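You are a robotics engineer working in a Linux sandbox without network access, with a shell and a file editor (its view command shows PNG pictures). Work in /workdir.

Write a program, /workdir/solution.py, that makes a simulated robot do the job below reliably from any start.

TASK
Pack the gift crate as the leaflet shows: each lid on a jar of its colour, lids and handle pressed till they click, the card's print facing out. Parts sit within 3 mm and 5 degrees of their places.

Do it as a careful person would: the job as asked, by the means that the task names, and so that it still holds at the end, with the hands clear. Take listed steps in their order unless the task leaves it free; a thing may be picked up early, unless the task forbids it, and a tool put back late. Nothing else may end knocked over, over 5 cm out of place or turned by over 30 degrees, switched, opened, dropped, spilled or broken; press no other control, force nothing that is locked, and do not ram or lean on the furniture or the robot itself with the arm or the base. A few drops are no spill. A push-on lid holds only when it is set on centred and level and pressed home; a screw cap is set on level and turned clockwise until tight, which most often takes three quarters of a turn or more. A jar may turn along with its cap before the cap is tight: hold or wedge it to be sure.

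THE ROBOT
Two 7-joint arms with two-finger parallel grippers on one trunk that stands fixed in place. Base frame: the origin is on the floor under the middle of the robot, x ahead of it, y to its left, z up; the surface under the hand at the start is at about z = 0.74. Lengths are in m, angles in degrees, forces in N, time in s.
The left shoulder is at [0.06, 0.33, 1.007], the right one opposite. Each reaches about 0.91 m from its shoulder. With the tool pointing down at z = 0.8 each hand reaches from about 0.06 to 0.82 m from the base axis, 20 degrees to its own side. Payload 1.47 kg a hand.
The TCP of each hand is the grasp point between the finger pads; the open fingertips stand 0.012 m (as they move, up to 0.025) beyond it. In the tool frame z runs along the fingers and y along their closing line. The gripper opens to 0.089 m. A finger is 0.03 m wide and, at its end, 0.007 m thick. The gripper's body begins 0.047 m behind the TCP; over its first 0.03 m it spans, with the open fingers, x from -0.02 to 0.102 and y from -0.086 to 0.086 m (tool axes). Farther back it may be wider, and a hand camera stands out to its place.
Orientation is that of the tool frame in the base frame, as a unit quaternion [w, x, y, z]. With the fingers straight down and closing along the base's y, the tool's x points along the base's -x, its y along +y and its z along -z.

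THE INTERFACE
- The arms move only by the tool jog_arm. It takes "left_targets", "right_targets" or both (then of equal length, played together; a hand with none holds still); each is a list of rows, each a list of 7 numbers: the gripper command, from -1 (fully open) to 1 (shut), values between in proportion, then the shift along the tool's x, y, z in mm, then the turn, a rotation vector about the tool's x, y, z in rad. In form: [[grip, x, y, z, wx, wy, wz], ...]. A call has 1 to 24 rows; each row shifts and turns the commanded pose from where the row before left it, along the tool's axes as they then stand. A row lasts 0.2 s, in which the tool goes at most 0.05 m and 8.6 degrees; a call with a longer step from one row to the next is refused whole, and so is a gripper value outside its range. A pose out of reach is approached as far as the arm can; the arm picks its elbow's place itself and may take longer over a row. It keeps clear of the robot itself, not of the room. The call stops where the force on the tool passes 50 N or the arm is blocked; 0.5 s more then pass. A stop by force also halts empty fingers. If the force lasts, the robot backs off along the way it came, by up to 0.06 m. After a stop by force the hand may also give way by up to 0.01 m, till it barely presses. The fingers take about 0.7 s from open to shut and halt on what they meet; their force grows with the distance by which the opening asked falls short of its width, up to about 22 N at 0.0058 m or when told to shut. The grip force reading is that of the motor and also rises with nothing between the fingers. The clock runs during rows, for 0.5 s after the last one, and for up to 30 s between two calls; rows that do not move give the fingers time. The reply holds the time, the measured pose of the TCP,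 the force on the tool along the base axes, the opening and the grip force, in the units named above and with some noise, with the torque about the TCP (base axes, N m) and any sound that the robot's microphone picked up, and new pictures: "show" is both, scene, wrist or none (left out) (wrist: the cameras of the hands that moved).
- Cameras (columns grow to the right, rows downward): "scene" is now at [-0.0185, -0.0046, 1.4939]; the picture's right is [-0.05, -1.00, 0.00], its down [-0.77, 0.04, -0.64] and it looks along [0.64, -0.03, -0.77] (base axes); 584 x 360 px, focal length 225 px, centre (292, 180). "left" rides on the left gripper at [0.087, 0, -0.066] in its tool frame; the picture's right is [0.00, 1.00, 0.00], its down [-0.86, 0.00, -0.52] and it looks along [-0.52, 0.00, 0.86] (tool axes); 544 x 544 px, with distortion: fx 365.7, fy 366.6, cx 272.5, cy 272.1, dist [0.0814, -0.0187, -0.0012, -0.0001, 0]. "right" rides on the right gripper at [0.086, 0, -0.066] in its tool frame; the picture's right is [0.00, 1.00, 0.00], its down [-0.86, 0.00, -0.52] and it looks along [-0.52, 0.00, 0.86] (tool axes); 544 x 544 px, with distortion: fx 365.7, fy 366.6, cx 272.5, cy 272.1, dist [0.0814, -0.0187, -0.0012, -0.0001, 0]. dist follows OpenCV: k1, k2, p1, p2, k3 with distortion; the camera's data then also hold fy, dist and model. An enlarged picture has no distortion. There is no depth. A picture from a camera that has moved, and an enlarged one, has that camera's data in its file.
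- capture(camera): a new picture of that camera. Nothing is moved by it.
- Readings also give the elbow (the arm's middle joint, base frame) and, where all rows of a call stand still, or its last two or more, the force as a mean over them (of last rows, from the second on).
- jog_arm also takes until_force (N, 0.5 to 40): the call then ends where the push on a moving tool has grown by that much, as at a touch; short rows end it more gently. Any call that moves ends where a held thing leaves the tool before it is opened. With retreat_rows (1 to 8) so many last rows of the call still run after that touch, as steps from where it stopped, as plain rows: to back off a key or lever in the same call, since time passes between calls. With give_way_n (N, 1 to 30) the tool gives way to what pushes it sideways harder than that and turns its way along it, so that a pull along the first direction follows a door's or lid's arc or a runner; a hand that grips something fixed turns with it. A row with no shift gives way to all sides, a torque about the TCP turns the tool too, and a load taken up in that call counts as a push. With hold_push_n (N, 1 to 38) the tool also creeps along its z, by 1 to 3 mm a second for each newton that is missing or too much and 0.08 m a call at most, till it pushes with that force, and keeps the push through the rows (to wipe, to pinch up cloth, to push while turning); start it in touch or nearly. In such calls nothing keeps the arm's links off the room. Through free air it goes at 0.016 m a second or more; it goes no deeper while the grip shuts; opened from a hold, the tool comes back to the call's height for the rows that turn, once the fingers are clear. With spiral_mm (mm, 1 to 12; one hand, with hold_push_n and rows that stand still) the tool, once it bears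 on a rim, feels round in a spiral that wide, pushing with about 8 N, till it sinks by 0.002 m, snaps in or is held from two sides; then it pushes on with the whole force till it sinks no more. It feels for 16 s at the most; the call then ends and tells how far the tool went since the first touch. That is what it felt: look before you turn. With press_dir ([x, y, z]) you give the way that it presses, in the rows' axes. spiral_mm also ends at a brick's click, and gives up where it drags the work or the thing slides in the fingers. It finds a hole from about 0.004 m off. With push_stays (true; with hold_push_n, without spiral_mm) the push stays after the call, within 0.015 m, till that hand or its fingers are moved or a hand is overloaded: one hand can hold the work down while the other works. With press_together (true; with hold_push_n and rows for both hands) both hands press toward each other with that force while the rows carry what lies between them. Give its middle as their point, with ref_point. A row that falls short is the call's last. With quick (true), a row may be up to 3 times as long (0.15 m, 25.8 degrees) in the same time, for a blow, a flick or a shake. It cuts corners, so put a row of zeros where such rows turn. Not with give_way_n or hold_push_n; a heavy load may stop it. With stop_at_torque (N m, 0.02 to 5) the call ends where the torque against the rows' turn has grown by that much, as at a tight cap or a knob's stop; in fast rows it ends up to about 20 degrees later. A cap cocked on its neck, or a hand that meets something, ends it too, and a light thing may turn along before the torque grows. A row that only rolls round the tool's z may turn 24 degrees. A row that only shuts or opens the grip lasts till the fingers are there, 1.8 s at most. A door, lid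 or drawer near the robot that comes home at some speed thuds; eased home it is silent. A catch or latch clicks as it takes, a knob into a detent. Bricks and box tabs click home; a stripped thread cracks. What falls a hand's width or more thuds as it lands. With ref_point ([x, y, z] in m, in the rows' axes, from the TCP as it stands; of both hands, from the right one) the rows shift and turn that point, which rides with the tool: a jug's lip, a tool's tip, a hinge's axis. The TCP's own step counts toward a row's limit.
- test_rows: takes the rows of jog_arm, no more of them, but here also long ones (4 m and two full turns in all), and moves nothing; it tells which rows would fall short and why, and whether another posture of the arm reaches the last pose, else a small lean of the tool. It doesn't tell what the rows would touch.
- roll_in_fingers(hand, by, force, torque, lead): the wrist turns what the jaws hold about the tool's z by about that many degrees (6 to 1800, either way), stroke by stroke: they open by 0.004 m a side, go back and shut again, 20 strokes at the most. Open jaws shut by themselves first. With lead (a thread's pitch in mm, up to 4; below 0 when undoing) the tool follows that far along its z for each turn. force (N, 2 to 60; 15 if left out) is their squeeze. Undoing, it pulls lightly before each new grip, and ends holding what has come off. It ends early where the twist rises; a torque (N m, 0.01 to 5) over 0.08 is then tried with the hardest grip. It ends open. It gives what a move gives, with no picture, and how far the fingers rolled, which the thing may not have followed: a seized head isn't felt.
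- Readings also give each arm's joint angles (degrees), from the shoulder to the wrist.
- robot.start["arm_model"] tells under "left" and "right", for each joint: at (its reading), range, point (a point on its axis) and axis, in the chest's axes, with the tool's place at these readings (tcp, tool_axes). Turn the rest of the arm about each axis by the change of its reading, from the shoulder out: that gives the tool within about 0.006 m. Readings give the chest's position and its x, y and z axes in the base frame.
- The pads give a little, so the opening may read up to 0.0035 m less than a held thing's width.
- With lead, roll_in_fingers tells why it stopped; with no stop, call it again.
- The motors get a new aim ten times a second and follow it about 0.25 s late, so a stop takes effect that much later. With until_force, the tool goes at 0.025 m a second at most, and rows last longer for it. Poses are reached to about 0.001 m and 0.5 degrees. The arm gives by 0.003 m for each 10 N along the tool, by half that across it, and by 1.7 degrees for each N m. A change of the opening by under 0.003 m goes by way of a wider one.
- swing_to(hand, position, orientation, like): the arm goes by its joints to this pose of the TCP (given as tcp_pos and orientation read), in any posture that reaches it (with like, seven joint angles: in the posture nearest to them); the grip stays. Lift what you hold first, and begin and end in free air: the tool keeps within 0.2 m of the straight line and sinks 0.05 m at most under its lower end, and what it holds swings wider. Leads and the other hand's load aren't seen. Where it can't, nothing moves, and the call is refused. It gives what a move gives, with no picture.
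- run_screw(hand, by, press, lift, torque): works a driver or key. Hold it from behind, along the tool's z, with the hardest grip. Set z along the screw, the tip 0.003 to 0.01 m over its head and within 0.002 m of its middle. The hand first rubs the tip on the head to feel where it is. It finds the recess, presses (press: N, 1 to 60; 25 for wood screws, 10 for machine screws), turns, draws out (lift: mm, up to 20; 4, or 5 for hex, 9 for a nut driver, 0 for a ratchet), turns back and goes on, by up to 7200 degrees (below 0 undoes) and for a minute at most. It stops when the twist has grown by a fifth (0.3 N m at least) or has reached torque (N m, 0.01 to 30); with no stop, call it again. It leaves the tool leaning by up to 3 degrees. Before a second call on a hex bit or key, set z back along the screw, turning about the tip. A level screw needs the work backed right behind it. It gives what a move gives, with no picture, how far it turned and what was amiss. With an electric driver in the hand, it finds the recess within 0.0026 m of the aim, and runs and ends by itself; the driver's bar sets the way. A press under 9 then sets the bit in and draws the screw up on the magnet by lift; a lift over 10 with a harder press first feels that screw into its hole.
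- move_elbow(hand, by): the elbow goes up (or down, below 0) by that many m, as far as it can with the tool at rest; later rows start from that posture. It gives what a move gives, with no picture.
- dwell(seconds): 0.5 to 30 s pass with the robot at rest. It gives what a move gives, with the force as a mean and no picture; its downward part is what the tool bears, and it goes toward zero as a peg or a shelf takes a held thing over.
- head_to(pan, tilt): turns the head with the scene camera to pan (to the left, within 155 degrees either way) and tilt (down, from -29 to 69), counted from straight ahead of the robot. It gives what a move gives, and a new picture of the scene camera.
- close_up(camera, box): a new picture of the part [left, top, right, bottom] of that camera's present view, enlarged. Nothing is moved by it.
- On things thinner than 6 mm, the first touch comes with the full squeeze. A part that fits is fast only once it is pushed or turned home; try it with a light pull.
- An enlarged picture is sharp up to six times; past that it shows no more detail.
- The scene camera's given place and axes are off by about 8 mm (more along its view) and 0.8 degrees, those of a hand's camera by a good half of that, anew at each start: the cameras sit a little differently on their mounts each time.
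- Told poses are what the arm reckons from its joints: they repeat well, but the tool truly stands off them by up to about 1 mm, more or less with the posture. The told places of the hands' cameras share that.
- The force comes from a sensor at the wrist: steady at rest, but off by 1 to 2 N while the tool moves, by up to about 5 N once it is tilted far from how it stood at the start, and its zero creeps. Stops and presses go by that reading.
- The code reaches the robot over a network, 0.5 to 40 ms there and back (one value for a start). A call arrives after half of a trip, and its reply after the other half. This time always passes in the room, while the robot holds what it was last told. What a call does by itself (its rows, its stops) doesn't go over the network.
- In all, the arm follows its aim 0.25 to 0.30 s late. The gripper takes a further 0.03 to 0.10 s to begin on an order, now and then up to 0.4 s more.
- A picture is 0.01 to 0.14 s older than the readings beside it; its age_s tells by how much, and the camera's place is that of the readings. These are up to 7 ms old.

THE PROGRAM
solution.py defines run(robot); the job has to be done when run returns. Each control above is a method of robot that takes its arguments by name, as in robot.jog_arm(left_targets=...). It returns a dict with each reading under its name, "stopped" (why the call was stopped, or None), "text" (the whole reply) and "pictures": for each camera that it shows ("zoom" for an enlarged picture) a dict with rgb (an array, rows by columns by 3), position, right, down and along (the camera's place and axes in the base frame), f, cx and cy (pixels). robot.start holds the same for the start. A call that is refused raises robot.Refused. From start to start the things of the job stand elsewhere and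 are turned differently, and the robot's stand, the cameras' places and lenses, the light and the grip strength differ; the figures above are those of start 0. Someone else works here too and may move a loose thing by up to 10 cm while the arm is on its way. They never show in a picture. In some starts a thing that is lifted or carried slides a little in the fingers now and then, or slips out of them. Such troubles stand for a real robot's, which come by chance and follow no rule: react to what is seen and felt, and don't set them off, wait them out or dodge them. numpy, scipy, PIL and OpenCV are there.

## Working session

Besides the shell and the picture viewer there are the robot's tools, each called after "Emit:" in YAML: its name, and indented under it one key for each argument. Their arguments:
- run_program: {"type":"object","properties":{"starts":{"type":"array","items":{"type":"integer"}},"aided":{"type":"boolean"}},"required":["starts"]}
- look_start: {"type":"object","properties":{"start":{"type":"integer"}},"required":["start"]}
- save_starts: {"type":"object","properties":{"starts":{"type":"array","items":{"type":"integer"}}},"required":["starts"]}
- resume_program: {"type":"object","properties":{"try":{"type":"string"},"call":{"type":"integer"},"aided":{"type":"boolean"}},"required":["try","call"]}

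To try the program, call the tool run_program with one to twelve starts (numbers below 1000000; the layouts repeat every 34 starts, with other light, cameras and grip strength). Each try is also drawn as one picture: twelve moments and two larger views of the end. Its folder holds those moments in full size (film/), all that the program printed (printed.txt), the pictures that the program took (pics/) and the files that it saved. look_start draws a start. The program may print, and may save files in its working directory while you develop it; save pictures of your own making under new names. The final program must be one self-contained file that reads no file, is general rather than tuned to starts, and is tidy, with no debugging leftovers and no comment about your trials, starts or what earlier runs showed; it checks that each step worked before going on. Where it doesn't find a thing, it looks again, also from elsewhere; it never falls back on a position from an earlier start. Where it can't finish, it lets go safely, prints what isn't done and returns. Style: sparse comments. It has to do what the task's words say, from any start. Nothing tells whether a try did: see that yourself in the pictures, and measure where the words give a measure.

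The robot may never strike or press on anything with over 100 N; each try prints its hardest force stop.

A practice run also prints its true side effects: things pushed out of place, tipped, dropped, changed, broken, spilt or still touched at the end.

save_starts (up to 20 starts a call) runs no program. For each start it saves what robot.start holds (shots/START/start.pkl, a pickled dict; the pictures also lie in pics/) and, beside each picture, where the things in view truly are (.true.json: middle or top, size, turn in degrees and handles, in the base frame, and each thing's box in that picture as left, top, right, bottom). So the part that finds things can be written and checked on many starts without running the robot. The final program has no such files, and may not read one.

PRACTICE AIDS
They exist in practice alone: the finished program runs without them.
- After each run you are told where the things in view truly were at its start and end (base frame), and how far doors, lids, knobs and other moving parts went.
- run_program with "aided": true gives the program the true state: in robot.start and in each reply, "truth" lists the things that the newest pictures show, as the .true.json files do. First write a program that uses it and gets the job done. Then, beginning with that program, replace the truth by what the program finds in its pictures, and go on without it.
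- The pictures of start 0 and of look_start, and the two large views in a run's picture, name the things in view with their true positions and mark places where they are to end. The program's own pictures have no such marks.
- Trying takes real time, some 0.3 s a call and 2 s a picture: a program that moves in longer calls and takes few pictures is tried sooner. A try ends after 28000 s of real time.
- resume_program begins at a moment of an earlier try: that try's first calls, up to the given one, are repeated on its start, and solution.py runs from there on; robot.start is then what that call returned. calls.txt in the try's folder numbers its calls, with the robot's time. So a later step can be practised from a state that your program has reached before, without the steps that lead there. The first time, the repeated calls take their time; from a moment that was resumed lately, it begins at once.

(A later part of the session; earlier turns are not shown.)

```bash
cd /workdir/dev; cat p7_plan.py
```

```text
# ---------------------------------------------------------------- ways to hold the parts

@dataclass(eq=False)
class Grip:
    """The tool's pose in a part's axes, the width between the pads, and how much the grip is disliked."""
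    pose: np.ndarray
    width: float
    cost: float = 0.0
    slack: float = 0.016
    leans: tuple = (0,)     # at which the fingers may come to a plate; shutting them straightens it
    shallow: bool = False   # the fingertips have to come right down to what the part lies on
    rough: bool = False     # it leaves in doubt how the part sits

    @property
    def approach(self):
        return self.width + self.slack

    @property
    def release(self):
        return self.width + (0.018 if self.rough else 0.009 if self.width > 0.01 else 0.007)

    def at(self, T):
        return replace(self, pose=T @ self.pose)


@dataclass
class Handling:
    grips: list
    rescue: list        # grips for a part that has fallen over
    spins: tuple        # turns about its upright that leave the part the same
    rise_out: float     # straight lift out of its spot
    rise_in: float      # straight descent into its place
    entry: float        # height over its place at which it first meets it
    caught: float       # height under which it has surely gone in
    touch: float = LIGHT_TOUCH
    press: tuple = ()
    clicks: bool = False


def grip_at(point, inset, width, tilt, yaw=0):
    """The tool's pose with the point (mm) between the pads, inset mm behind their tips."""
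    return tool_pose(np.divide(point, 1000), yaw, tilt) @ shift(z=inset / 1000 - fingertip(width))


def low_grip(x, height, width, tilt, yaw=0):
    """The tool's pose with the pads' lowest corner at that height."""
    slant = np.radians(abs(tilt))
    from_corner = min(15, 2.5 / max(np.sin(slant), 0.01))
    pose = grip_at((x, 0, height + from_corner * np.sin(slant)), 0, width, tilt, yaw)
    return pose @ shift(x=np.sign(tilt) * (15 - from_corner) / 1000)


def top_grips(height, width, offsets, yaws=(0,), leans=mirrored(0, 3.5, 7)):
    return [Grip(grip_at((k * offset, 0, height), 0, width, tilt, yaw), width, (tilt / 14) ** 2 + cost, leans=leans)
            for offset, cost in offsets for k in BOTH[:1 + (offset > 0)] for tilt in span(30, 10) for yaw in yaws]


def pinches(shape, offsets):
    """Grips on the faces of a plate that leans, stands on its head or has little room."""
    _, half_width, half_height = shape.solids[0].half
    kinds = (13, 0.016, (0, 8, 16, 25), 0), (13, 0.026, (35, 45), 0), (7, 0.008, (0, 8, 16), DETOUR)
    return [Grip(flip @ grip_at((x, 0, 2000 * half_height - depth), 0, 2 * half_width, tilt), 2 * half_width,
                 DETOUR + cost + (tilt / 14) ** 2 + abs(x) / 30, slack, mirrored(*leans))
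            for flip in shape.flips[:None if shape is CARD else 2] for depth, slack, leans, cost in kinds
            for x in mirrored(*offsets) for tilt in mirrored(0, 15, 30)]


def flat_grips(shape, offsets, rolls=(0, 8, 16, 24, 32)):
    """Grips from edge to edge on a plate or bar that lies on its side, level or sloping."""
    body, grips = shape.solids[0], []
    choices = BOTH[:1 + (shape is CARD)], mirrored(*rolls), HALF_TURNS, mirrored(*offsets), mirrored(0, 10, 20)
    for face, roll, yaw, x, tilt in itertools.product(*choices):
        lying = turn("x", 90 * face + roll)
        _, across, up = np.abs(lying[:3, :3]) @ body.half
        pose = body.pose @ lying @ shift(z=-up) @ low_grip(x, max(0.5, 1000 * body.half[1] - 5), 2 * across, tilt, yaw)
        cost = DETOUR + (tilt / 8) ** 2 + abs(roll) / 3
        grips.append(Grip(pose, 2 * across, cost, 0.011, shallow=shape is not HANDLE, rough=roll != 0))
    return grips


def jar_grips(height, tilts):
    return [Grip(grip_at((0, 0, height), 11, 0.0515, k * tilt), 0.0515, min(tilt / 10, 6) ** 2)
            for tilt in tilts for k in BOTH]


def lid_grips(tilts, cost=0):
    return [Grip(low_grip(0, 1.7, 0.0525, k * tilt), 0.0525, cost + (tilt / 8) ** 2) for tilt in tilts for k in BOTH]


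DETOUR, LAYING = 9, 50
HALF_TURNS, ANY_SPIN = (0, 180), tuple(np.arange(0, 360, 7.5))
TILTS = range(0, 50, 7)
FEELERS = ((0, 0), (0, 0), (1.5, 0), (-1.5, 0), (0, 1.5), (0, -1.5), (3, 0), (-3, 0))
HANDLING = {
    LONG: Handling(top_grips(24, 0.004, ((12, 0), (55, 2))),
                   flat_grips(LONG, (0, 15, 42, 62, 80)) + pinches(LONG, (12, 55, 72, 86)), HALF_TURNS,
                   rise_out=0.02, rise_in=0.05, entry=0.041, caught=0.025, touch=4, press=(7,)),
    SHORT: Handling(top_grips(24, 0.004, ((26, 0), (38, 1))),
                    flat_grips(SHORT, (0, 20, 35, 48)) + pinches(SHORT, (22, 40, 55)), HALF_TURNS,
                    rise_out=0.02, rise_in=0.05, entry=0.041, caught=0.018, touch=4, press=(7,)),
    CARD: Handling(top_grips(48, 0.003, ((0, 0), (32, 0.5)), HALF_TURNS),
                   flat_grips(CARD, (0, 15, 28)) + pinches(CARD, (0, 30)), (0,),
                   rise_out=0.02, rise_in=0.06, entry=0.008, caught=0.005),
    HANDLE: Handling(top_grips(100, 0.018, ((0, 0), (55, 3)), leans=(0,)),
                     flat_grips(HANDLE, (0, 50), (0, 20)), HALF_TURNS,
                     rise_out=0.03, rise_in=0.06, entry=0.032, caught=0.022, touch=8, press=(12, 20, 28), clicks=True),
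    JAR: Handling(jar_grips(61, TILTS), jar_grips(50, (45, 55, 65)) + jar_grips(22, (80, 90, 105, 120, 135)), ANY_SPIN,
                  rise_out=0.04, rise_in=0.095, entry=0.041, caught=0.012),
    LID: Handling(lid_grips(TILTS), [grip.at(UPSIDE_DOWN) for grip in lid_grips(TILTS[:5], DETOUR)], ANY_SPIN,
                  rise_out=0.012, rise_in=0.03, entry=0.009, caught=0.005, press=(8, 12), clicks=True)}


# ---------------------------------------------------------------- planning

NO_WAY = np.inf, None
CRUISE = TABLE + 0.12
MEETING = shift(0.44, 0, 1.02)
RIM_OPENING = 0.022


@dataclass
class Pick:
    arm: Arm
    grip: Grip
    pose: np.ndarray


def slant(T):
    return np.degrees(np.arccos(np.clip(-T[2, 2], -1, 1)))


def strain(arm, T, rise=0.0, spare=0.005):
    """How near a pose, and the way straight up from it, come to the arm's limits."""
    stretch, roll = arm.posture(T)
    if any(np.less(apart(T, barred), (0.02, 12)).all() for barred in arm.barred):
        return np.inf
    stretch = max(stretch, arm.posture(shift(z=rise) @ T)[0])
    if not (STRETCH[0] < stretch < STRETCH[1] - spare and abs(roll) < ROLL_LIMIT - 2000 * spare):
        return np.inf
    return max(0, stretch - 0.615) / 0.015 + (roll / 130) ** 4 + abs(roll - arm.posture(arm.aim)[1]) / 300


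def easiest(arm, poses, rise, points, solids, spare=0.005):
    """Of tool poses with their costs, the one that is best in reach and has the clearest way down to it."""
    best = NO_WAY
    for cost, T in sorted(((cost + strain(arm, T, rise, spare), T) for cost, T in poses), key=lambda option: option[0]):
        room = 0.012 * (apply(T, points[points[:, 2] < -0.045])[:, 2].min() > TABLE + 0.01)
        for lift in np.arange(0, 0.13, 0.02):
            if room < 0.0015 or cost + 0.012 / room - 1 >= best[0]:
                break
            room = clearance(apply(arm.drawn_in(shift(z=lift) @ T), points), solids, room)
        else:
            if room >= 0.0015:
                best = min(best, (cost + 0.012 / room - 1, T), key=lambda option: option[0])
    return best


def above(solids, part):
    near = np.array([*part.pose[:2, 3], part.foot]) + [[-0.35, -0.35, 0.001], [0.35, 0.35, 1]]
    return [s for s in solids if (s.bounds[1] > near[0]).all() and (s.bounds[0] < near[1]).all()]


def taking(arm, part, grip, solids):
    way, pivot = HANDLING[part.shape], frame(apply(grip.pose, (0, 0, fingertip(grip.width) - 0.006)))
    poses = [(abs(lean) / 2, part.pose @ turn("z", spin) @ pivot @ turn("x", lean) @ inverse(pivot) @ grip.pose)
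             for spin in way.spins for lean in grip.leans]
    points = hand_points(grip.approach if part.place is None else grip.release, grip.width)
    if part.astray:
        poses = [(cost + (slant(T) / 10) ** 2 + (T[2, 1] / 0.15) ** 2, T) for cost, T in poses
                 if slant(T) < 55 and (points @ T[2, :3]).min() + T[2, 3] > part.foot - 0.0005]
    return easiest(arm, poses, way.rise_out, points, solids)


def putting(arm, shape, pose, grip, solids, spare=0.005):
    way = HANDLING[shape]
    poses = [(0, pose @ turn("z", spin) @ grip.pose) for spin in way.spins if slant(pose @ grip.pose) < 70]
    points = hand_points(grip.release, grip.width)
    return easiest(arm, poses, way.rise_in, points, above(solids, Part(shape, pose)), spare)


def endings_of(arm, shape, goal, solids):
    return {grip: grip.cost + putting(arm, shape, goal, grip, solids)[0]
            for grip in HANDLING[shape].grips if grip.cost < DETOUR}


def meeting(giver, taker, given, taken):
    """Cost and pose of a part between the hands, such that each wrist is on its own side."""
    wrists = [apply(grip.pose, (0, 0, -0.247)) for grip in (given, taken)]
    y = unit(wrists[0] - wrists[1]) * giver.sign
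    x = unit(np.cross(y, given.pose[:3, 1] if abs(y @ given.pose[:3, 1]) < 0.5 else given.pose[:3, 0]))
    axes = frame((given.pose[:3, 3] + taken.pose[:3, 3]) / 2, np.c_[x, y, np.cross(x, y)])
    options = [NO_WAY]
    for pose in (MEETING @ turn("y", angle) @ inverse(axes) for angle in range(0, 360, 15)):
        hands = [(giver, pose @ given.pose), (taker, pose @ taken.pose)]
        if all(slant(T) < 100 for _, T in hands):
            options.append((sum(strain(arm, T) + (slant(T) / 90) ** 2 + abs(T[0, 2] - 0.2) for arm, T in hands), pose))
    return min(options, key=lambda option: option[0])


def handover(giver, taker, shape, grip, endings):
    """Cost, the part's pose and the taker's grip for passing a part from hand to hand."""
    way, best = HANDLING[shape], NO_WAY
    hand = hand_solids(grip.pose, grip.approach) + hand_solids(grip.pose, grip.width)
    for other, cost in sorted(((g, min(cost, g.cost + 3 * DETOUR)) for g, cost in endings.items()), key=lambda e: e[1]):
        for taken in (other.at(turn("z", spin)) for spin in way.spins if spin % 90 == 0 and cost < best[0]):
            points = apply(taken.pose, hand_points(taken.approach, taken.width))
            wrist = points[np.linalg.norm(points, axis=1) > 0.17]
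            room = min(clearance(points, hand), clearance(wrist, hand, 0.09) / 3)
            if room > 0.006 and cost + 0.03 / room < best[0]:
                effort, pose = meeting(giver, taker, grip, taken)
                best = min(best, (cost + 0.03 / room + effort, (pose, taken)), key=lambda option: option[0])
    return best


def plan_handover(giver, taker, goal, solids):
    shape, grip = giver.load.shape, giver.grip
    return None if grip.rough else handover(giver, taker, shape, grip, endings_of(taker, shape, goal, solids))[1]


def can_stop_over(shape, grip):
    return bool(shape.side) and slant(grip.pose) < 70


def plan_pick(arms, part, goal, solids):
    way, best, near = HANDLING[part.shape], NO_WAY, above(solids, part)
    endings = {arm: endings_of(arm, part.shape, goal, solids) for arm in arms}
    last = min(cost for arm in arms for cost in endings[arm].values())
    grips = way.grips + sorted(way.rescue * part.astray, key=lambda grip: (grip.rough, grip.cost))
    for direct, grip, (arm, other) in itertools.product((True, False), grips, (arms, arms[::-1])):
        rest = endings[arm].get(grip, np.inf) if direct else grip.cost + DETOUR + last + LAYING * grip.rough
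        if rest < best[0]:
            cost, T = taking(arm, part, grip, near)
            if not (direct or grip.rough or can_stop_over(part.shape, grip)) and cost + rest < best[0]:
                passing = handover(arm, other, part.shape, grip, endings[other])[0] - last
                rest += min(passing, LAYING) if part.astray else passing
            if cost + rest < best[0]:
                best = cost + rest, Pick(arm, grip, T)
    return best


def farness(arms, part):
    return min(np.linalg.norm((part.middle - arm.shoulder)[:2]) for arm in arms)


def sweeping(arms, poses, motion, points, still, riding):
    """Cost, arm and pose from which a hand can make a level motion, clear of still and of riding solids."""
    back = inverse(motion)
    swept = [s.at(T) for T in (back, twist(0.5 * np.r_[back[:3, 3], rotvec(back)])) for s in still]
    best = NO_WAY
    for arm in arms:
        both_ends = [(cost + strain(arm, motion @ T), T) for cost, T in poses]
        cost, T = easiest(arm, both_ends, 0.01, points, still + swept + riding)
        best = min(best, (cost, (arm, T)), key=lambda option: option[0])
    return best


def plan_slide(arms, tray, pose, bench):
    riders = [tray] + [p for p in bench.parts if bench.ground(frame(p.middle))[2, 3] > TABLE]
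    rims = [tray.pose @ turn("z", side) @ shift(y=half) for side, half in ((0, 0.1235), (90, 0.1385), (180, 0.1235))]
    poses = [((tilt / 14) ** 2 + abs(x) / 100, rim @ low_grip(x, 6, 0.004, tilt, yaw))
             for rim in rims for x in mirrored(0, 50, 95) for tilt in mirrored(0, 10, 20) for yaw in HALF_TURNS]
    return sweeping(arms, poses, pose @ inverse(tray.pose), hand_points(RIM_OPENING, 0.004), bench.solids(*riders),
                    [s for p in riders[1:] for s in p.solids] + tray.solids[len(TRAY.solids):])


def fingertips_at(points, way, tilts):
    """Poses of the shut fingers with their lowest corner on one of the points; they do not lean back from the way."""
    ahead = np.degrees(np.arctan2(way[1], way[0]))
    poses = [(i + tilt / 20, frame(point) @ low_grip(0, 0, 0, k * tilt, ahead + yaw))
             for i, point in enumerate(points) for yaw in range(0, 360, 90)
             for tilt in tilts for k in BOTH[:1 + (tilt > 0)]]
    return [(cost, T) for cost, T in poses if T[:3, 2] @ way < 1e-6]


def plan_shove(arms, part, goal, solids):
    """The arm, its pose behind or on top of a part, the way that frees the part best, and whether it is on top."""
    skin, middle, near = apply(part.pose, part.shape.skin), part.solids[0].pose[:3, 3], above(solids, part)
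    room, options = min(0, clearance(skin, near)), []
    for angle, length in itertools.product(range(0, 360, 90), (0.03, 0.06)):
        ahead = turn("z", heading(part.pose) + angle)[:3, 0]
        rear = skin[np.abs(np.cross(ahead, skin - middle)[:, 2]) < 0.012]
        rear = rear[rear @ ahead < (rear @ ahead).min() + 0.005]
        edge = np.r_[(middle + ahead * ((rear - middle) @ ahead).min())[:2], rear[:, 2].min() + 0.001]
        behind = [edge - ahead * distance for distance in (0.012, 0.02, 0.028)]
        top = np.r_[middle[:2], skin[np.linalg.norm((skin - middle)[:, :2], axis=1) < 0.008][:, 2].max(initial=0)]
        for on_top, points in enumerate((behind, [top])):
            way = ahead * (length + 0.005 * (not on_top))
            effort, push = sweeping(arms, fingertips_at(points, way, (0, 15, 30, 45)), frame(way), hand_points(0),
                                    near, [] if on_top else part.solids)
            if push:
                after = replace(part, pose=frame(ahead * length) @ part.pose)
                blocked = any(clearance(skin + f * length * ahead, near) < room - 0.001 for f in (0.3, 0.6, 1))
                rest = np.inf if blocked else plan_pick(arms, after, goal, solids)[0]
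                cost = min(rest, 300) + 100 * (blocked + on_top) + effort + 500 * max(0.6, farness(arms, after))
                options.append((cost, (*push, way, bool(on_top))))
                break
    return min(options, key=lambda option: option[0], default=NO_WAY)[1]


def free_spots(arm, toward, solids):
    half = arm.load.shape.solids[0].half[0]
    xs = np.arange(TABLE_EDGE + 0.04 + half, 0.66, 0.02)
    spots = np.stack(np.meshgrid(xs, np.arange(-0.44, 0.38, 0.02), [TABLE]), -1).reshape(-1, 3)
    ends = span(half - 0.02, 0.02)[:, None, None] * [1, 0, 0] + [0, 0, 0.01]
    room = np.min([s.distance(spots + ends).min(0) for s in solids], axis=0)
    merit = np.minimum(room, 0.09) - 0.1 * np.linalg.norm(spots - (toward[:3, 3] + arm.shoulder) / 2, axis=1)
    return [frame(spots[i]) for i in np.argsort(-merit) if room[i] > 0.045][:120:4]


def plan_stopover(arms, arm, goal, solids):
    shape, best = arm.load.shape, NO_WAY
    for T in free_spots(arm, goal, solids):
        cost = putting(arm, shape, T, arm.grip, solids)[0]
        if cost < min(best[0], 2 * DETOUR):
            best = min(best, (cost + plan_pick(arms, Part(shape, T), goal, solids)[0], T), key=lambda option: option[0])
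        if best[0] < DETOUR:
            break
    if best[1] is None:
        raise Trouble(f"there is no room to put the {arm.load} down")
    return best[1]


def plan_laying(arm, solids):
    """The tool's pose with its load resting on a free spot, whichever way up it is in the fingers."""
    ways_up = [turn(axis, angle) @ arm.grip.pose for axis in "xy" for angle in (90, -90, 180)]
    hand = arm.grip.pose if slant(arm.grip.pose) < 50 else min(ways_up, key=slant)
    skin = apply(hand @ inverse(arm.grip.pose), arm.load.shape.skin)
    hand = frame(-np.r_[skin.mean(0)[:2], apply(hand, arm.points)[:, 2].min()]) @ hand
    poses = [(i / 3 + abs(np.sin(np.radians(yaw))) * 3, spot @ turn("z", yaw) @ hand)
             for i, spot in enumerate(free_spots(arm, MEETING, solids)) for yaw in range(0, 360, 45)]
    T = easiest(arm, poses, 0.05, arm.points, solids)[1]
    return shift(z=TABLE - apply(arm.aim, arm.points)[:, 2].min()) @ arm.aim if T is None else T


def threading(arm, T):
    """Poses that slide the card down the crate's wall into its holder, one corner first; T is the last of all."""
    along_toward_up_tilt = ((-3, -2.5, 41, 5), (-3, -2.5, 19, 5), (-3, 1.5, 18, 5), (-3, 1.5, 10, 5),
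                            (1.8, 1.2, 10, 5), (1.8, 1, 9.5, 2.5), (1.8, 0.8, 9, 0), (0, 0, 7, 0))
    home, grip = T @ inverse(arm.grip.pose), arm.grip.pose
    ways = [[home @ frame(np.array([k * (40 + u), v, z]) / 1000) @ turn("y", k * tilt) @ shift(-0.04 * k) @ grip
             for u, v, z, tilt in along_toward_up_tilt] for k in BOTH]
    return min(ways, key=lambda poses: arm.posture(poses[0])[0])


def hover(arm, T, solids):
    points = arm.points
    for lift in max(0, CRUISE - apply(T, points)[:, 2].min()) + np.arange(0, 0.25, 0.015):
        pose = arm.drawn_in(shift(z=lift) @ T)
        if clearance(apply(pose, points), solids) > 0.02:
            return pose
    raise Trouble("there is no room for the hand")


def route(arm, goal, solids):
    """Poses up, across and down to the goal; the wrist turns the way round that its last joint allows."""
    def across(a, b, extra, step):
        return [arm.drawn_in(T) for T in between(a, b, extra, step)]

    def jump(extra):
        return np.abs(np.diff([arm.posture(T)[1] for T in [arm.aim] + across(arm.aim, goal, extra, 0.045)])).max()

    extra, points = min((0, 360, -360), key=lambda extra: (jump(extra) > 90, abs(extra))), arm.points
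    for floor in min(arm.aim[2, 3], goal[2, 3]) + np.arange(0, 0.3, 0.02):
        a, b = (arm.drawn_in(shift(z=max(0, floor - T[2, 3])) @ T) for T in (arm.aim, goal))
        if all(clearance(apply(T, points), solids, 0.02) > 0.018 for T in across(a, b, extra, 0.015)[1:]):
            return between(arm.aim, a) + across(a, b, extra, 0.045) + between(b, goal)
    raise Trouble("there is no free way for the hand")


def gaze(arm, target, yaw, tilt, distance):
    mount = arm.camera.mount
    return tool_pose(target, yaw, tilt) @ frame(rotation=mount[:3, :3]) @ shift(z=-distance) @ inverse(mount)


def viewpoint(arm, target, roll, distance, solids):
    """A tool pose from which the hand's camera looks at the target; with roll 0 it is on the far side."""
    x, y, _ = target - arm.shoulder
    yaw = np.degrees(np.arctan2(y, x)) + arm.sign * (180 - roll)
    poses = [hover(arm, gaze(arm, target, yaw, tilt, distance), solids)
             for tilt in (0, 10, -10, 20, -20, 30, -30, 40, 50, 60)]

    def squint(T):
        x, y, z = apply(inverse(T @ arm.camera.mount), target)
        return max(np.hypot(x, y) / z, 0.1) + (abs(arm.posture(T)[1]) > ROLL_LIMIT - 10)

    return min(poses, key=squint)
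```

```bash
cd /workdir/dev; sed -n 1,400p p9_task.py
```

```text
# ---------------------------------------------------------------- moving and looking

TABLE_AREA = (0.27, 0.97), (-0.66, 0.46)
TILES = list(itertools.product(((0.27, 0.64), (0.53, 0.97)), ((-0.70, -0.05), (-0.17, 0.50))))
NOOKS = [(0.62, -0.55), (0.80, -0.10), (0.84, -0.38), (0.84, 0.25),
         (0.62, 0.02), (0.42, -0.35), (0.42, 0.30), (0.42, -0.02)]


class Scout:
    """Takes the hands about over the table and keeps track of what is on it."""

    def __init__(self, robot):
        readings = dict(robot.start)
        self.robot, self.arms = robot, [Arm(robot, side, readings) for side in ("left", "right")]
        for arm in self.arms:
            arm.camera = Camera(arm.side, inverse(arm.pose) @ told_pose(robot.start["pictures"][arm.side]))
        self.bench, self.head, self.overview = Bench(self.arms), Camera("scene"), None
        self.lost, self.homes = [], {}

    def other(self, arm):
        return self.arms[arm is self.arms[0]]

    def nearest_arm(self, point):
        return min(self.arms, key=lambda arm: np.linalg.norm(arm.shoulder[:2] - point[:2]) + bool(arm.load))

    def rise(self, arm):
        arm.follow(arm.column(hover(arm, arm.aim, self.bench.solids()), 0.02))

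    def park(self, *arms):
        for arm in arms or self.arms:
            if apart(arm.pose, arm.rest)[0] > 0.02:
                if self.bench.crate:
                    self.rise(arm)
                    arm.follow(route(arm, arm.rest, self.bench.solids()))
                if not arm.load:
                    arm.swing(arm.rest)

    def travel(self, arm, T, alone=True):
        if alone:
            self.park(self.other(arm))
        solids = self.bench.solids()
        stopped = arm.follow(route(arm, hover(arm, T, solids), solids))
        if stopped not in (None, FELL_SHORT):
            raise Trouble(f"the {arm.side} arm stopped on its way: {stopped}")

    def look(self, arm, wide=True):
        """A picture from the hand; it also tells how a jar or lid sits in the fingers."""
        if wide and not arm.load:
            arm.open_to(MAX_OPENING)
        arm.note(self.robot.dwell(seconds=0.5))
        picture = arm.note(self.robot.capture(camera=arm.side))["pictures"][arm.side]
        view = View(arm.camera, picture, [s.at(arm.pose) for s in finger_solids(arm.opening)], arm.pose)
        if arm.load:
            if arm.load.shape.side:
                self.measure_load(arm, arm.pose, view)
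            view.body += arm.load.shape.at(arm.load_pose)
        return view

    def look_at(self, arm, target, roll=20, distance=0.40):
        self.travel(arm, viewpoint(arm, np.array(target), roll, distance, self.bench.solids()))
        return self.look(arm)

    def zoom(self, x, y):
        uv = self.overview.project(np.array(list(itertools.product(x, y, (TABLE, TABLE + 0.09)))))
        box = np.clip([uv.min(0), uv.max(0)], 0, self.overview.size).astype(int).ravel().tolist()
        return View(self.head, self.robot.close_up(camera="scene", box=box)["pictures"]["zoom"])

    def get_bearings(self, pan):
        """Finds the crate and what stands round it, and calibrates the three cameras on it."""
        bench = self.bench
        self.park()
        self.overview = View(Camera("scene"), self.robot.head_to(pan=pan, tilt=52.0)["pictures"]["scene"])
        whole = self.zoom(*TABLE_AREA)
        bench.find_crate(whole)
        bench.find_furniture(whole)
        bench.fill_clips()
        seen = []
        for arm in self.arms[::-1]:
            views = [self.look_at(arm, bench.crate.pose[:3, 3] + [0, 0, 0.04], roll, distance)
                     for roll, distance in ((130, 0.30), (75, 0.22), (0, 0.26), (-85, 0.24))]
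            bench.crate.pose = calibrate(arm.camera, views, bench.crate.pose)
            seen += views
        ways_round = [bench.crate.pose @ turn("z", k) for k in HALF_TURNS]
        bench.crate.pose = max(ways_round, key=lambda T: holder_contrast(T, seen))
        near = search(CRATE, bench.crate.pose, [whole], (), 0.03, 0.03, 0, span(3, 1))[0]
        adjust(self.head, [], [sighting(CRATE, near, whole)], bench.crate.pose, np.zeros(6))
        bench.find_furniture(whole)
        bench.fill_clips()

    def look_at_tray(self, tray, spin=2):
        view = self.look_at(self.nearest_arm(tray.pose[:3, 3]), apply(tray.pose, (0.07, 0, 0)))
        self.bench.follow_tray(tray, view, spin)
        return view

    def survey(self, views=()):
        bench, sightings = self.bench, []

        def take_in(view):
            sightings.extend(spot(view, bench.screens(*bench.standing), bench.ground))
            bench.keep(sightings)

        self.park()
        views = [*(self.zoom(*tile) for tile in TILES), *views]
        for view in views:
            take_in(view)
        for part in [p for p in bench.standing if p.quality < 0.5]:
            view = self.look_at(self.nearest_arm(part.pose[:3, 3]), part.pose[:3, 3], 0, 0.30)
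            sightings[:] = [p for p in sightings if gap(p, part) > 0.025 or not view.shows(p.pose[None, :3, 3]).all()]
            take_in(view)
        for nook in NOOKS:
            if bench.missing():
                views.append(self.look_at(self.nearest_arm(nook), (*nook, TABLE), 0, 0.34))
                take_in(views[-1])
        for shape, colour in bench.missing():
            for T in bench.clues(shape, colour, views, self.lost):
                if bench.lacks(shape, colour):
                    self.hunt(Part(shape, T, colour))

    def hunt(self, part):
        for distance, enough in ((0.33, 0.72), (0.26, 0.68), (0.23, 0.6)):
            target = np.array([*part.middle[:2], TABLE + 0.03])
            views = [self.look_at(self.nearest_arm(target), target, roll, distance + 0.09 * (part.shape is HANDLE))
                     for roll in (-110, 0, 110)]
            for view in views:
                self.bench.update(view)
            T, share = Hunt(part, views, self.bench.things).result()
            note("hunt", part, share, apply(T, part.shape.middle) * 1000, np.degrees(np.arccos(T[2, 2].clip(-1, 1))))
            part = Part(part.shape, T, part.colour)
            if share < 0.3 or share > enough and np.linalg.norm((part.middle - target)[:2]) < 0.1:
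                break
        if share > enough:
            self.bench.add_found(part)

    def get_ready(self):
        for pan in (-6.0, -20.0, 8.0):
            try:
                self.get_bearings(pan)
                self.survey([self.look_at_tray(tray) for tray in self.bench.trays])
                self.homes = {tray: tray.pose for tray in self.bench.trays}
                return
            except (Trouble, self.robot.Refused) as trouble:
                print(f"Looking again: {trouble}.")
        raise Trouble("the things of the job were not found")

    def look_again(self, lost):
        """After a trouble: anything may have been moved."""
        for arm in self.arms:
            if not arm.load and arm.command > 0.99:
                arm.open_to(arm.grip.release if arm.grip else 0.01)
        self.park()
        self.bench.follow_crate(self.zoom(*TABLE_AREA))
        if lost:
            for tray in self.bench.trays:
                if gap(tray, lost) < 0.22:
                    self.look_at_tray(tray, spin=12)
            self.hunt(lost)
        if not any(arm.load for arm in self.arms):
            self.survey()

    def confirm(self, part, view):
        shape, others = part.shape, self.bench.screens(part)
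        if len(shape.outline(part.pose, view, others)[0]) < 30:
            return
        if part.astray:
            lying = frame(-part.middle) @ part.pose
            T, share = track(Turned(shape, lying), frame(part.middle), [view], others, 0.005)
            T, found = T @ lying, share > 0.4
        elif shape.side:
            T, share = locate(shape, part.pose, [view], others, 0.008, free=freedom((10, 10, 1.5), 0.02))
            found = share > 0.65 or share > 0.5 and paint_score(shape, part.colour, T, view, others)[1] > 0.1
            T = frame((*T[:2, 3], max(T[2, 3], self.bench.ground(T)[2, 3])), part.pose[:3, :3])
        else:
            T = search(shape, part.pose, [view], others, 0, 0.004, 0, span(1, 0.5))[0]
            T, share, _ = fit(shape, T, [view], others, freedom((0.5, 10, 0.1), (0.02, 0.02, 10)))
            found = share > 0.5 and brownness(shape, T, view) > 0.2
        note("confirm", part, share, (T - part.pose)[:2, 3] * 1000)
        if not found or shape is LID and right_way_round(shape, T, [view], others) < 0:
            raise Lost(part, "is not where it was")
        part.pose = T

    def measure_crate(self, views):
        bench = self.bench
        shape, others = bench.crate_shape(), bench.screens(bench.crate, *bench.packed)
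        T, share = track(shape, bench.crate.pose, views, others)
        if share < 0.85:
            further = locate(shape, T, views, others, 0.016, 4)
            T, share = further if further[1] > share + 0.08 else (T, share)
        note("crate", share, (T - bench.crate.pose)[:2, 3] * 1000)
        if share < 0.55:
            raise Trouble("the crate is not where it was")
        bench.move_crate(T)

    def measure_load(self, arm, tool, view, least=(0, 0)):
        pose = find_in_fingers(arm.load.shape, arm.grip.pose, tool, view)
        if pose is not None and np.greater(apart(pose, arm.grip.pose), least).any():
            arm.grip = replace(arm.grip, pose=pose)

    def show_load(self, arm):
        """Holds a part up to the other hand's camera, which sees it from the side; a card shows its print."""
        other, shape = self.other(arm), arm.load.shape
        spot = shift(y=0.1 * arm.sign, z=-0.09) @ MEETING @ turn("z", 90 - 90 * arm.sign)
        poses = {k: spot @ turn("z", k) @ arm.grip.pose for k in (mirrored(0, 12) if shape is CARD else HALF_TURNS)}
        self.travel(arm, poses[min(poses, key=lambda k: strain(arm, poses[k]) + abs(k) % 180)])
        self.travel(other, gaze(other, arm.load_pose[:3, 3] + [0, 0, 0.06], -90 * other.sign, -25, 0.32), alone=False)
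        view = self.look(other)
        tool = find_fingers(arm.pose, arm.opening, view)
        view.body += hand_solids(tool, arm.opening)
        self.measure_load(arm, tool, view, least=(0.0035, 1.2))
        held = tool @ inverse(arm.grip.pose)
        merits = [right_way_round(shape, held @ flip, [view], ()) + flip[2, 2] for flip in shape.flips]
        if max(merits) > max(merits[0], 0) + 6:
            note("flipped", shape.name, np.array(merits))
            arm.grip = arm.grip.at(shape.flips[np.argmax(merits)])
            raise Trouble(f"the {arm.load} is the wrong way round in the fingers")


# ---------------------------------------------------------------- the job

ON_JAR = shift(z=0.076)
CHECKS = {JAR: ([JAR], 0.002), LID: ([LID], 0.0016), CARD: ([LID, HANDLE, CARD], 0.0025)}
TRIES = 10


@dataclass(eq=False)
class Place:
    """Where the leaflet puts a part, in the crate's axes; the card holder is on the crate's -y side."""
    shape: Shape
    pose: np.ndarray
    colour: str = ""
    under: "Place" = None
    part: Part = None

    def __str__(self):
        return f"{self.colour} {self.shape.name}".strip()


def leaflet_steps():
    jars = [Place(JAR, shift(u, v, 0.007), colour)
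            for colour, u in zip(COLOURS, (-0.064, 0, 0.064)) for v in (-0.032, 0.032)]
    return [[Place(LONG, shift(z=0.007))],
            [Place(SHORT, shift(0.032 * k, 0, 0.007) @ ACROSS) for k in BOTH],
            jars,
            [Place(LID, jar.pose @ ON_JAR, jar.colour, jar) for jar in jars],
            [Place(HANDLE, shift(z=0.0158))],
            [Place(CARD, shift(0, -0.0711, 0.012))]]


def vacant(places):
    return [p for p in places if not p.part]


class Packer(Scout):
    def __init__(self, robot):
        super().__init__(robot)
        self.steps = leaflet_steps()
        self.places = sum(self.steps, [])

    def goal(self, place):
        return place.under.part.pose @ ON_JAR if place.under else self.bench.crate.pose @ place.pose

    def settle_in(self, place, pose):
        """Notes where a packed part is; a lid takes its jar along."""
        place.part.pose, place.part.place = pose, inverse(self.bench.crate.pose) @ pose
        if place.under:
            self.settle_in(place.under, pose @ inverse(ON_JAR))

    def measure_packed(self, place, views):
        """Returns whether the part is there."""
        T, share = track(place.shape, place.part.pose, views, self.bench.screens(place.part))
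        if share > 0.5:
            self.settle_in(place, T)
        note("packed", place, share)
        return share > 0.3

    def fetch(self, part, goal, pick):
        self.travel(pick.arm, pick.pose)
        view = self.look(pick.arm)
        if not view.shows(part.middle[None]).all():
            view = self.look_at(pick.arm, part.middle, distance=0.25)
        self.bench.update(view)
        self.confirm(part, view)
        pick = plan_pick(self.arms, part, goal, self.bench.solids(part))[1]
        if not pick:
            raise Trouble(f"the {part} cannot be reached")
        arm, hold = pick.arm, inverse(part.pose) @ pick.pose
        self.travel(arm, pick.pose)
        self.reach_down(part, pick, HANDLING[part.shape].rise_out + 0.005)
        if not part.tray:
            self.confirm(part, self.look(arm, wide=False))
        pick.pose = part.pose @ hold
        try:
            self.reach_down(part, pick)
            if not self.take(part, pick):
                raise Lost(part, "was not between the fingers")
        except Lost:
            arm.barred += [pick.pose] * part.astray
            raise
        self.bench.parts.remove(part)
        arm.lift(HANDLING[part.shape].rise_out, 0.008)
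        self.rise(arm)
        return arm

    def reach_down(self, part, pick, height=0.0):
        arm, T = pick.arm, shift(z=height) @ pick.pose
        arm.open_to(pick.grip.approach if part.place is None else pick.grip.release)
        arm.move_over(T)
        if arm.lower(T):
            why = "could not be reached with the fingers"
            raise Lost(part, why) if part.place is None else Trouble(f"the {part} {why}")
        arm.settle(T)

    def take(self, part, pick):
        """Shuts the fingers; returns whether the part is between them."""
        arm, grip = pick.arm, pick.grip
        if grip.shallow:
            growth = fingertip(grip.width) - fingertip(grip.approach)
            arm.lower(shift(z=-growth - 0.002) @ pick.pose, LIGHT_TOUCH, 0.0007)
            arm.settle(shift(z=growth - 0.0005) @ arm.pose)
            note("shallow", (arm.pose[2, 3] - pick.pose[2, 3]) * 1000)
        off = inverse(pick.pose) @ arm.pose
        arm.open_to(grip.width - 0.003 if grip.shallow and part.shape is CARD else 0)
        if part.astray and len(grip.leans) > 1 and 0.002 < arm.opening - grip.width < 0.014:
            note("wedged", part, (arm.opening - grip.width) * 1000)
            arm.lift(0.03, 0.004)   # a leaning plate straightens only once its foot is free
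        note("take", part, (arm.opening - grip.width) * 1000)
        if abs(arm.opening - grip.width) > (0.009 if grip.rough else 0.0022):
            arm.open_to(grip.approach)
            return False
        arm.load, part.tray, part.astray = part, None, False
        arm.grip = replace(grip, pose=grip.pose @ twist(np.r_[off[:3, 3], rotvec(off)] * [1, 0, 1, 0, 1, 0]))
        return True

    def slide_tray(self, tray, pose):
        """Pinches a tray's rim and slides it over the table; returns whether there was a way to."""
        arm, T = plan_slide(self.arms, tray, pose, self.bench)[1] or (None, None)
        if arm:
            note("slide", T[:3, 3] * 1000, (pose - tray.pose)[:2, 3] * 1000, slant(T))
            self.travel(arm, T)
            arm.open_to(RIM_OPENING)
            arm.move_over(T)
            if not arm.lower(T):
                arm.open_to(0)
                arm.move(shift(z=0.001) @ pose @ inverse(tray.pose) @ T, step=0.005, until_force=12)
                self.bench.move_tray(tray, level(arm.pose @ inverse(T) @ tray.pose))
                arm.open_to(RIM_OPENING)
            arm.lift(0.03)
            self.rise(arm)
            self.look_at_tray(tray)
        return bool(arm)

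    def bring_nearer(self, part, goal):
        """Moves a fallen part that cannot be gripped: with the tray if it is far off, else with the shut fingers."""
        tray = min(self.bench.trays, key=lambda tray: gap(tray, part))
        beside = clearance(apply(part.pose, part.shape.skin), tray.solids, 0.05) < 0.05
        if beside and farness(self.arms, part) > 0.68 and apart(tray.pose, self.homes[tray])[0] < 0.04:
            if any(self.slide_tray(tray, tray.pose @ shift(-pull)) for pull in (0.08, 0.05)):
                raise Lost(part, "had to be drawn nearer with the tray")
        if shove := plan_shove(self.arms, part, goal, self.bench.solids(part)):
            arm, T, way, on_top = shove
            note("shove", part, T[:3, 3] * 1000, way * 1000, slant(T), on_top)
            arm.open_to(0)
            self.travel(arm, T)
            arm.move_over(T)
            if not arm.lower(shift(z=0.006) @ T):
                arm.lower(shift(z=-0.004 * on_top) @ T, LIGHT_TOUCH, 0.001)
                arm.rub(way) if on_top else arm.move(frame(way) @ arm.pose, step=0.004, until_force=6)
            arm.lift(0.03)
            self.rise(arm)
            part.pose = frame(way) @ part.pose
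            raise Lost(part, "had to be pushed free")

    def let_go(self, arm, pose):
        part, arm.load = arm.load, None
        arm.open_to(arm.grip.release)
        arm.lift(0.045)
        part.pose = pose
        self.bench.parts.append(part)
        self.rise(arm)
        return part

    def line_up(self, arm, goal, measure):
        """Brings the load over its goal and looks; returns the tool's pose with the load at the goal."""
        T = None
        for _ in range(5):
            before, T = T, putting(arm, arm.load.shape, goal(), arm.grip, self.bench.solids(), 0.003 * (T is None))[1]
            if T is None:
                raise Trouble(f"the {arm.load} cannot be brought to its place")
            if before is not None and np.less(apart(before, T), (0.008, 10)).all():
                return T
            self.travel(arm, T)
            measure(self.look(arm))
        raise Trouble(f"the {arm.load} could not be lined up")

    def put_down(self, arm, pose):
        T = self.line_up(arm, lambda: pose, self.bench.update)
        arm.move_over(T)
        if arm.lower(shift(z=0.008) @ T):
            raise Trouble("something is in the way on the table")
```

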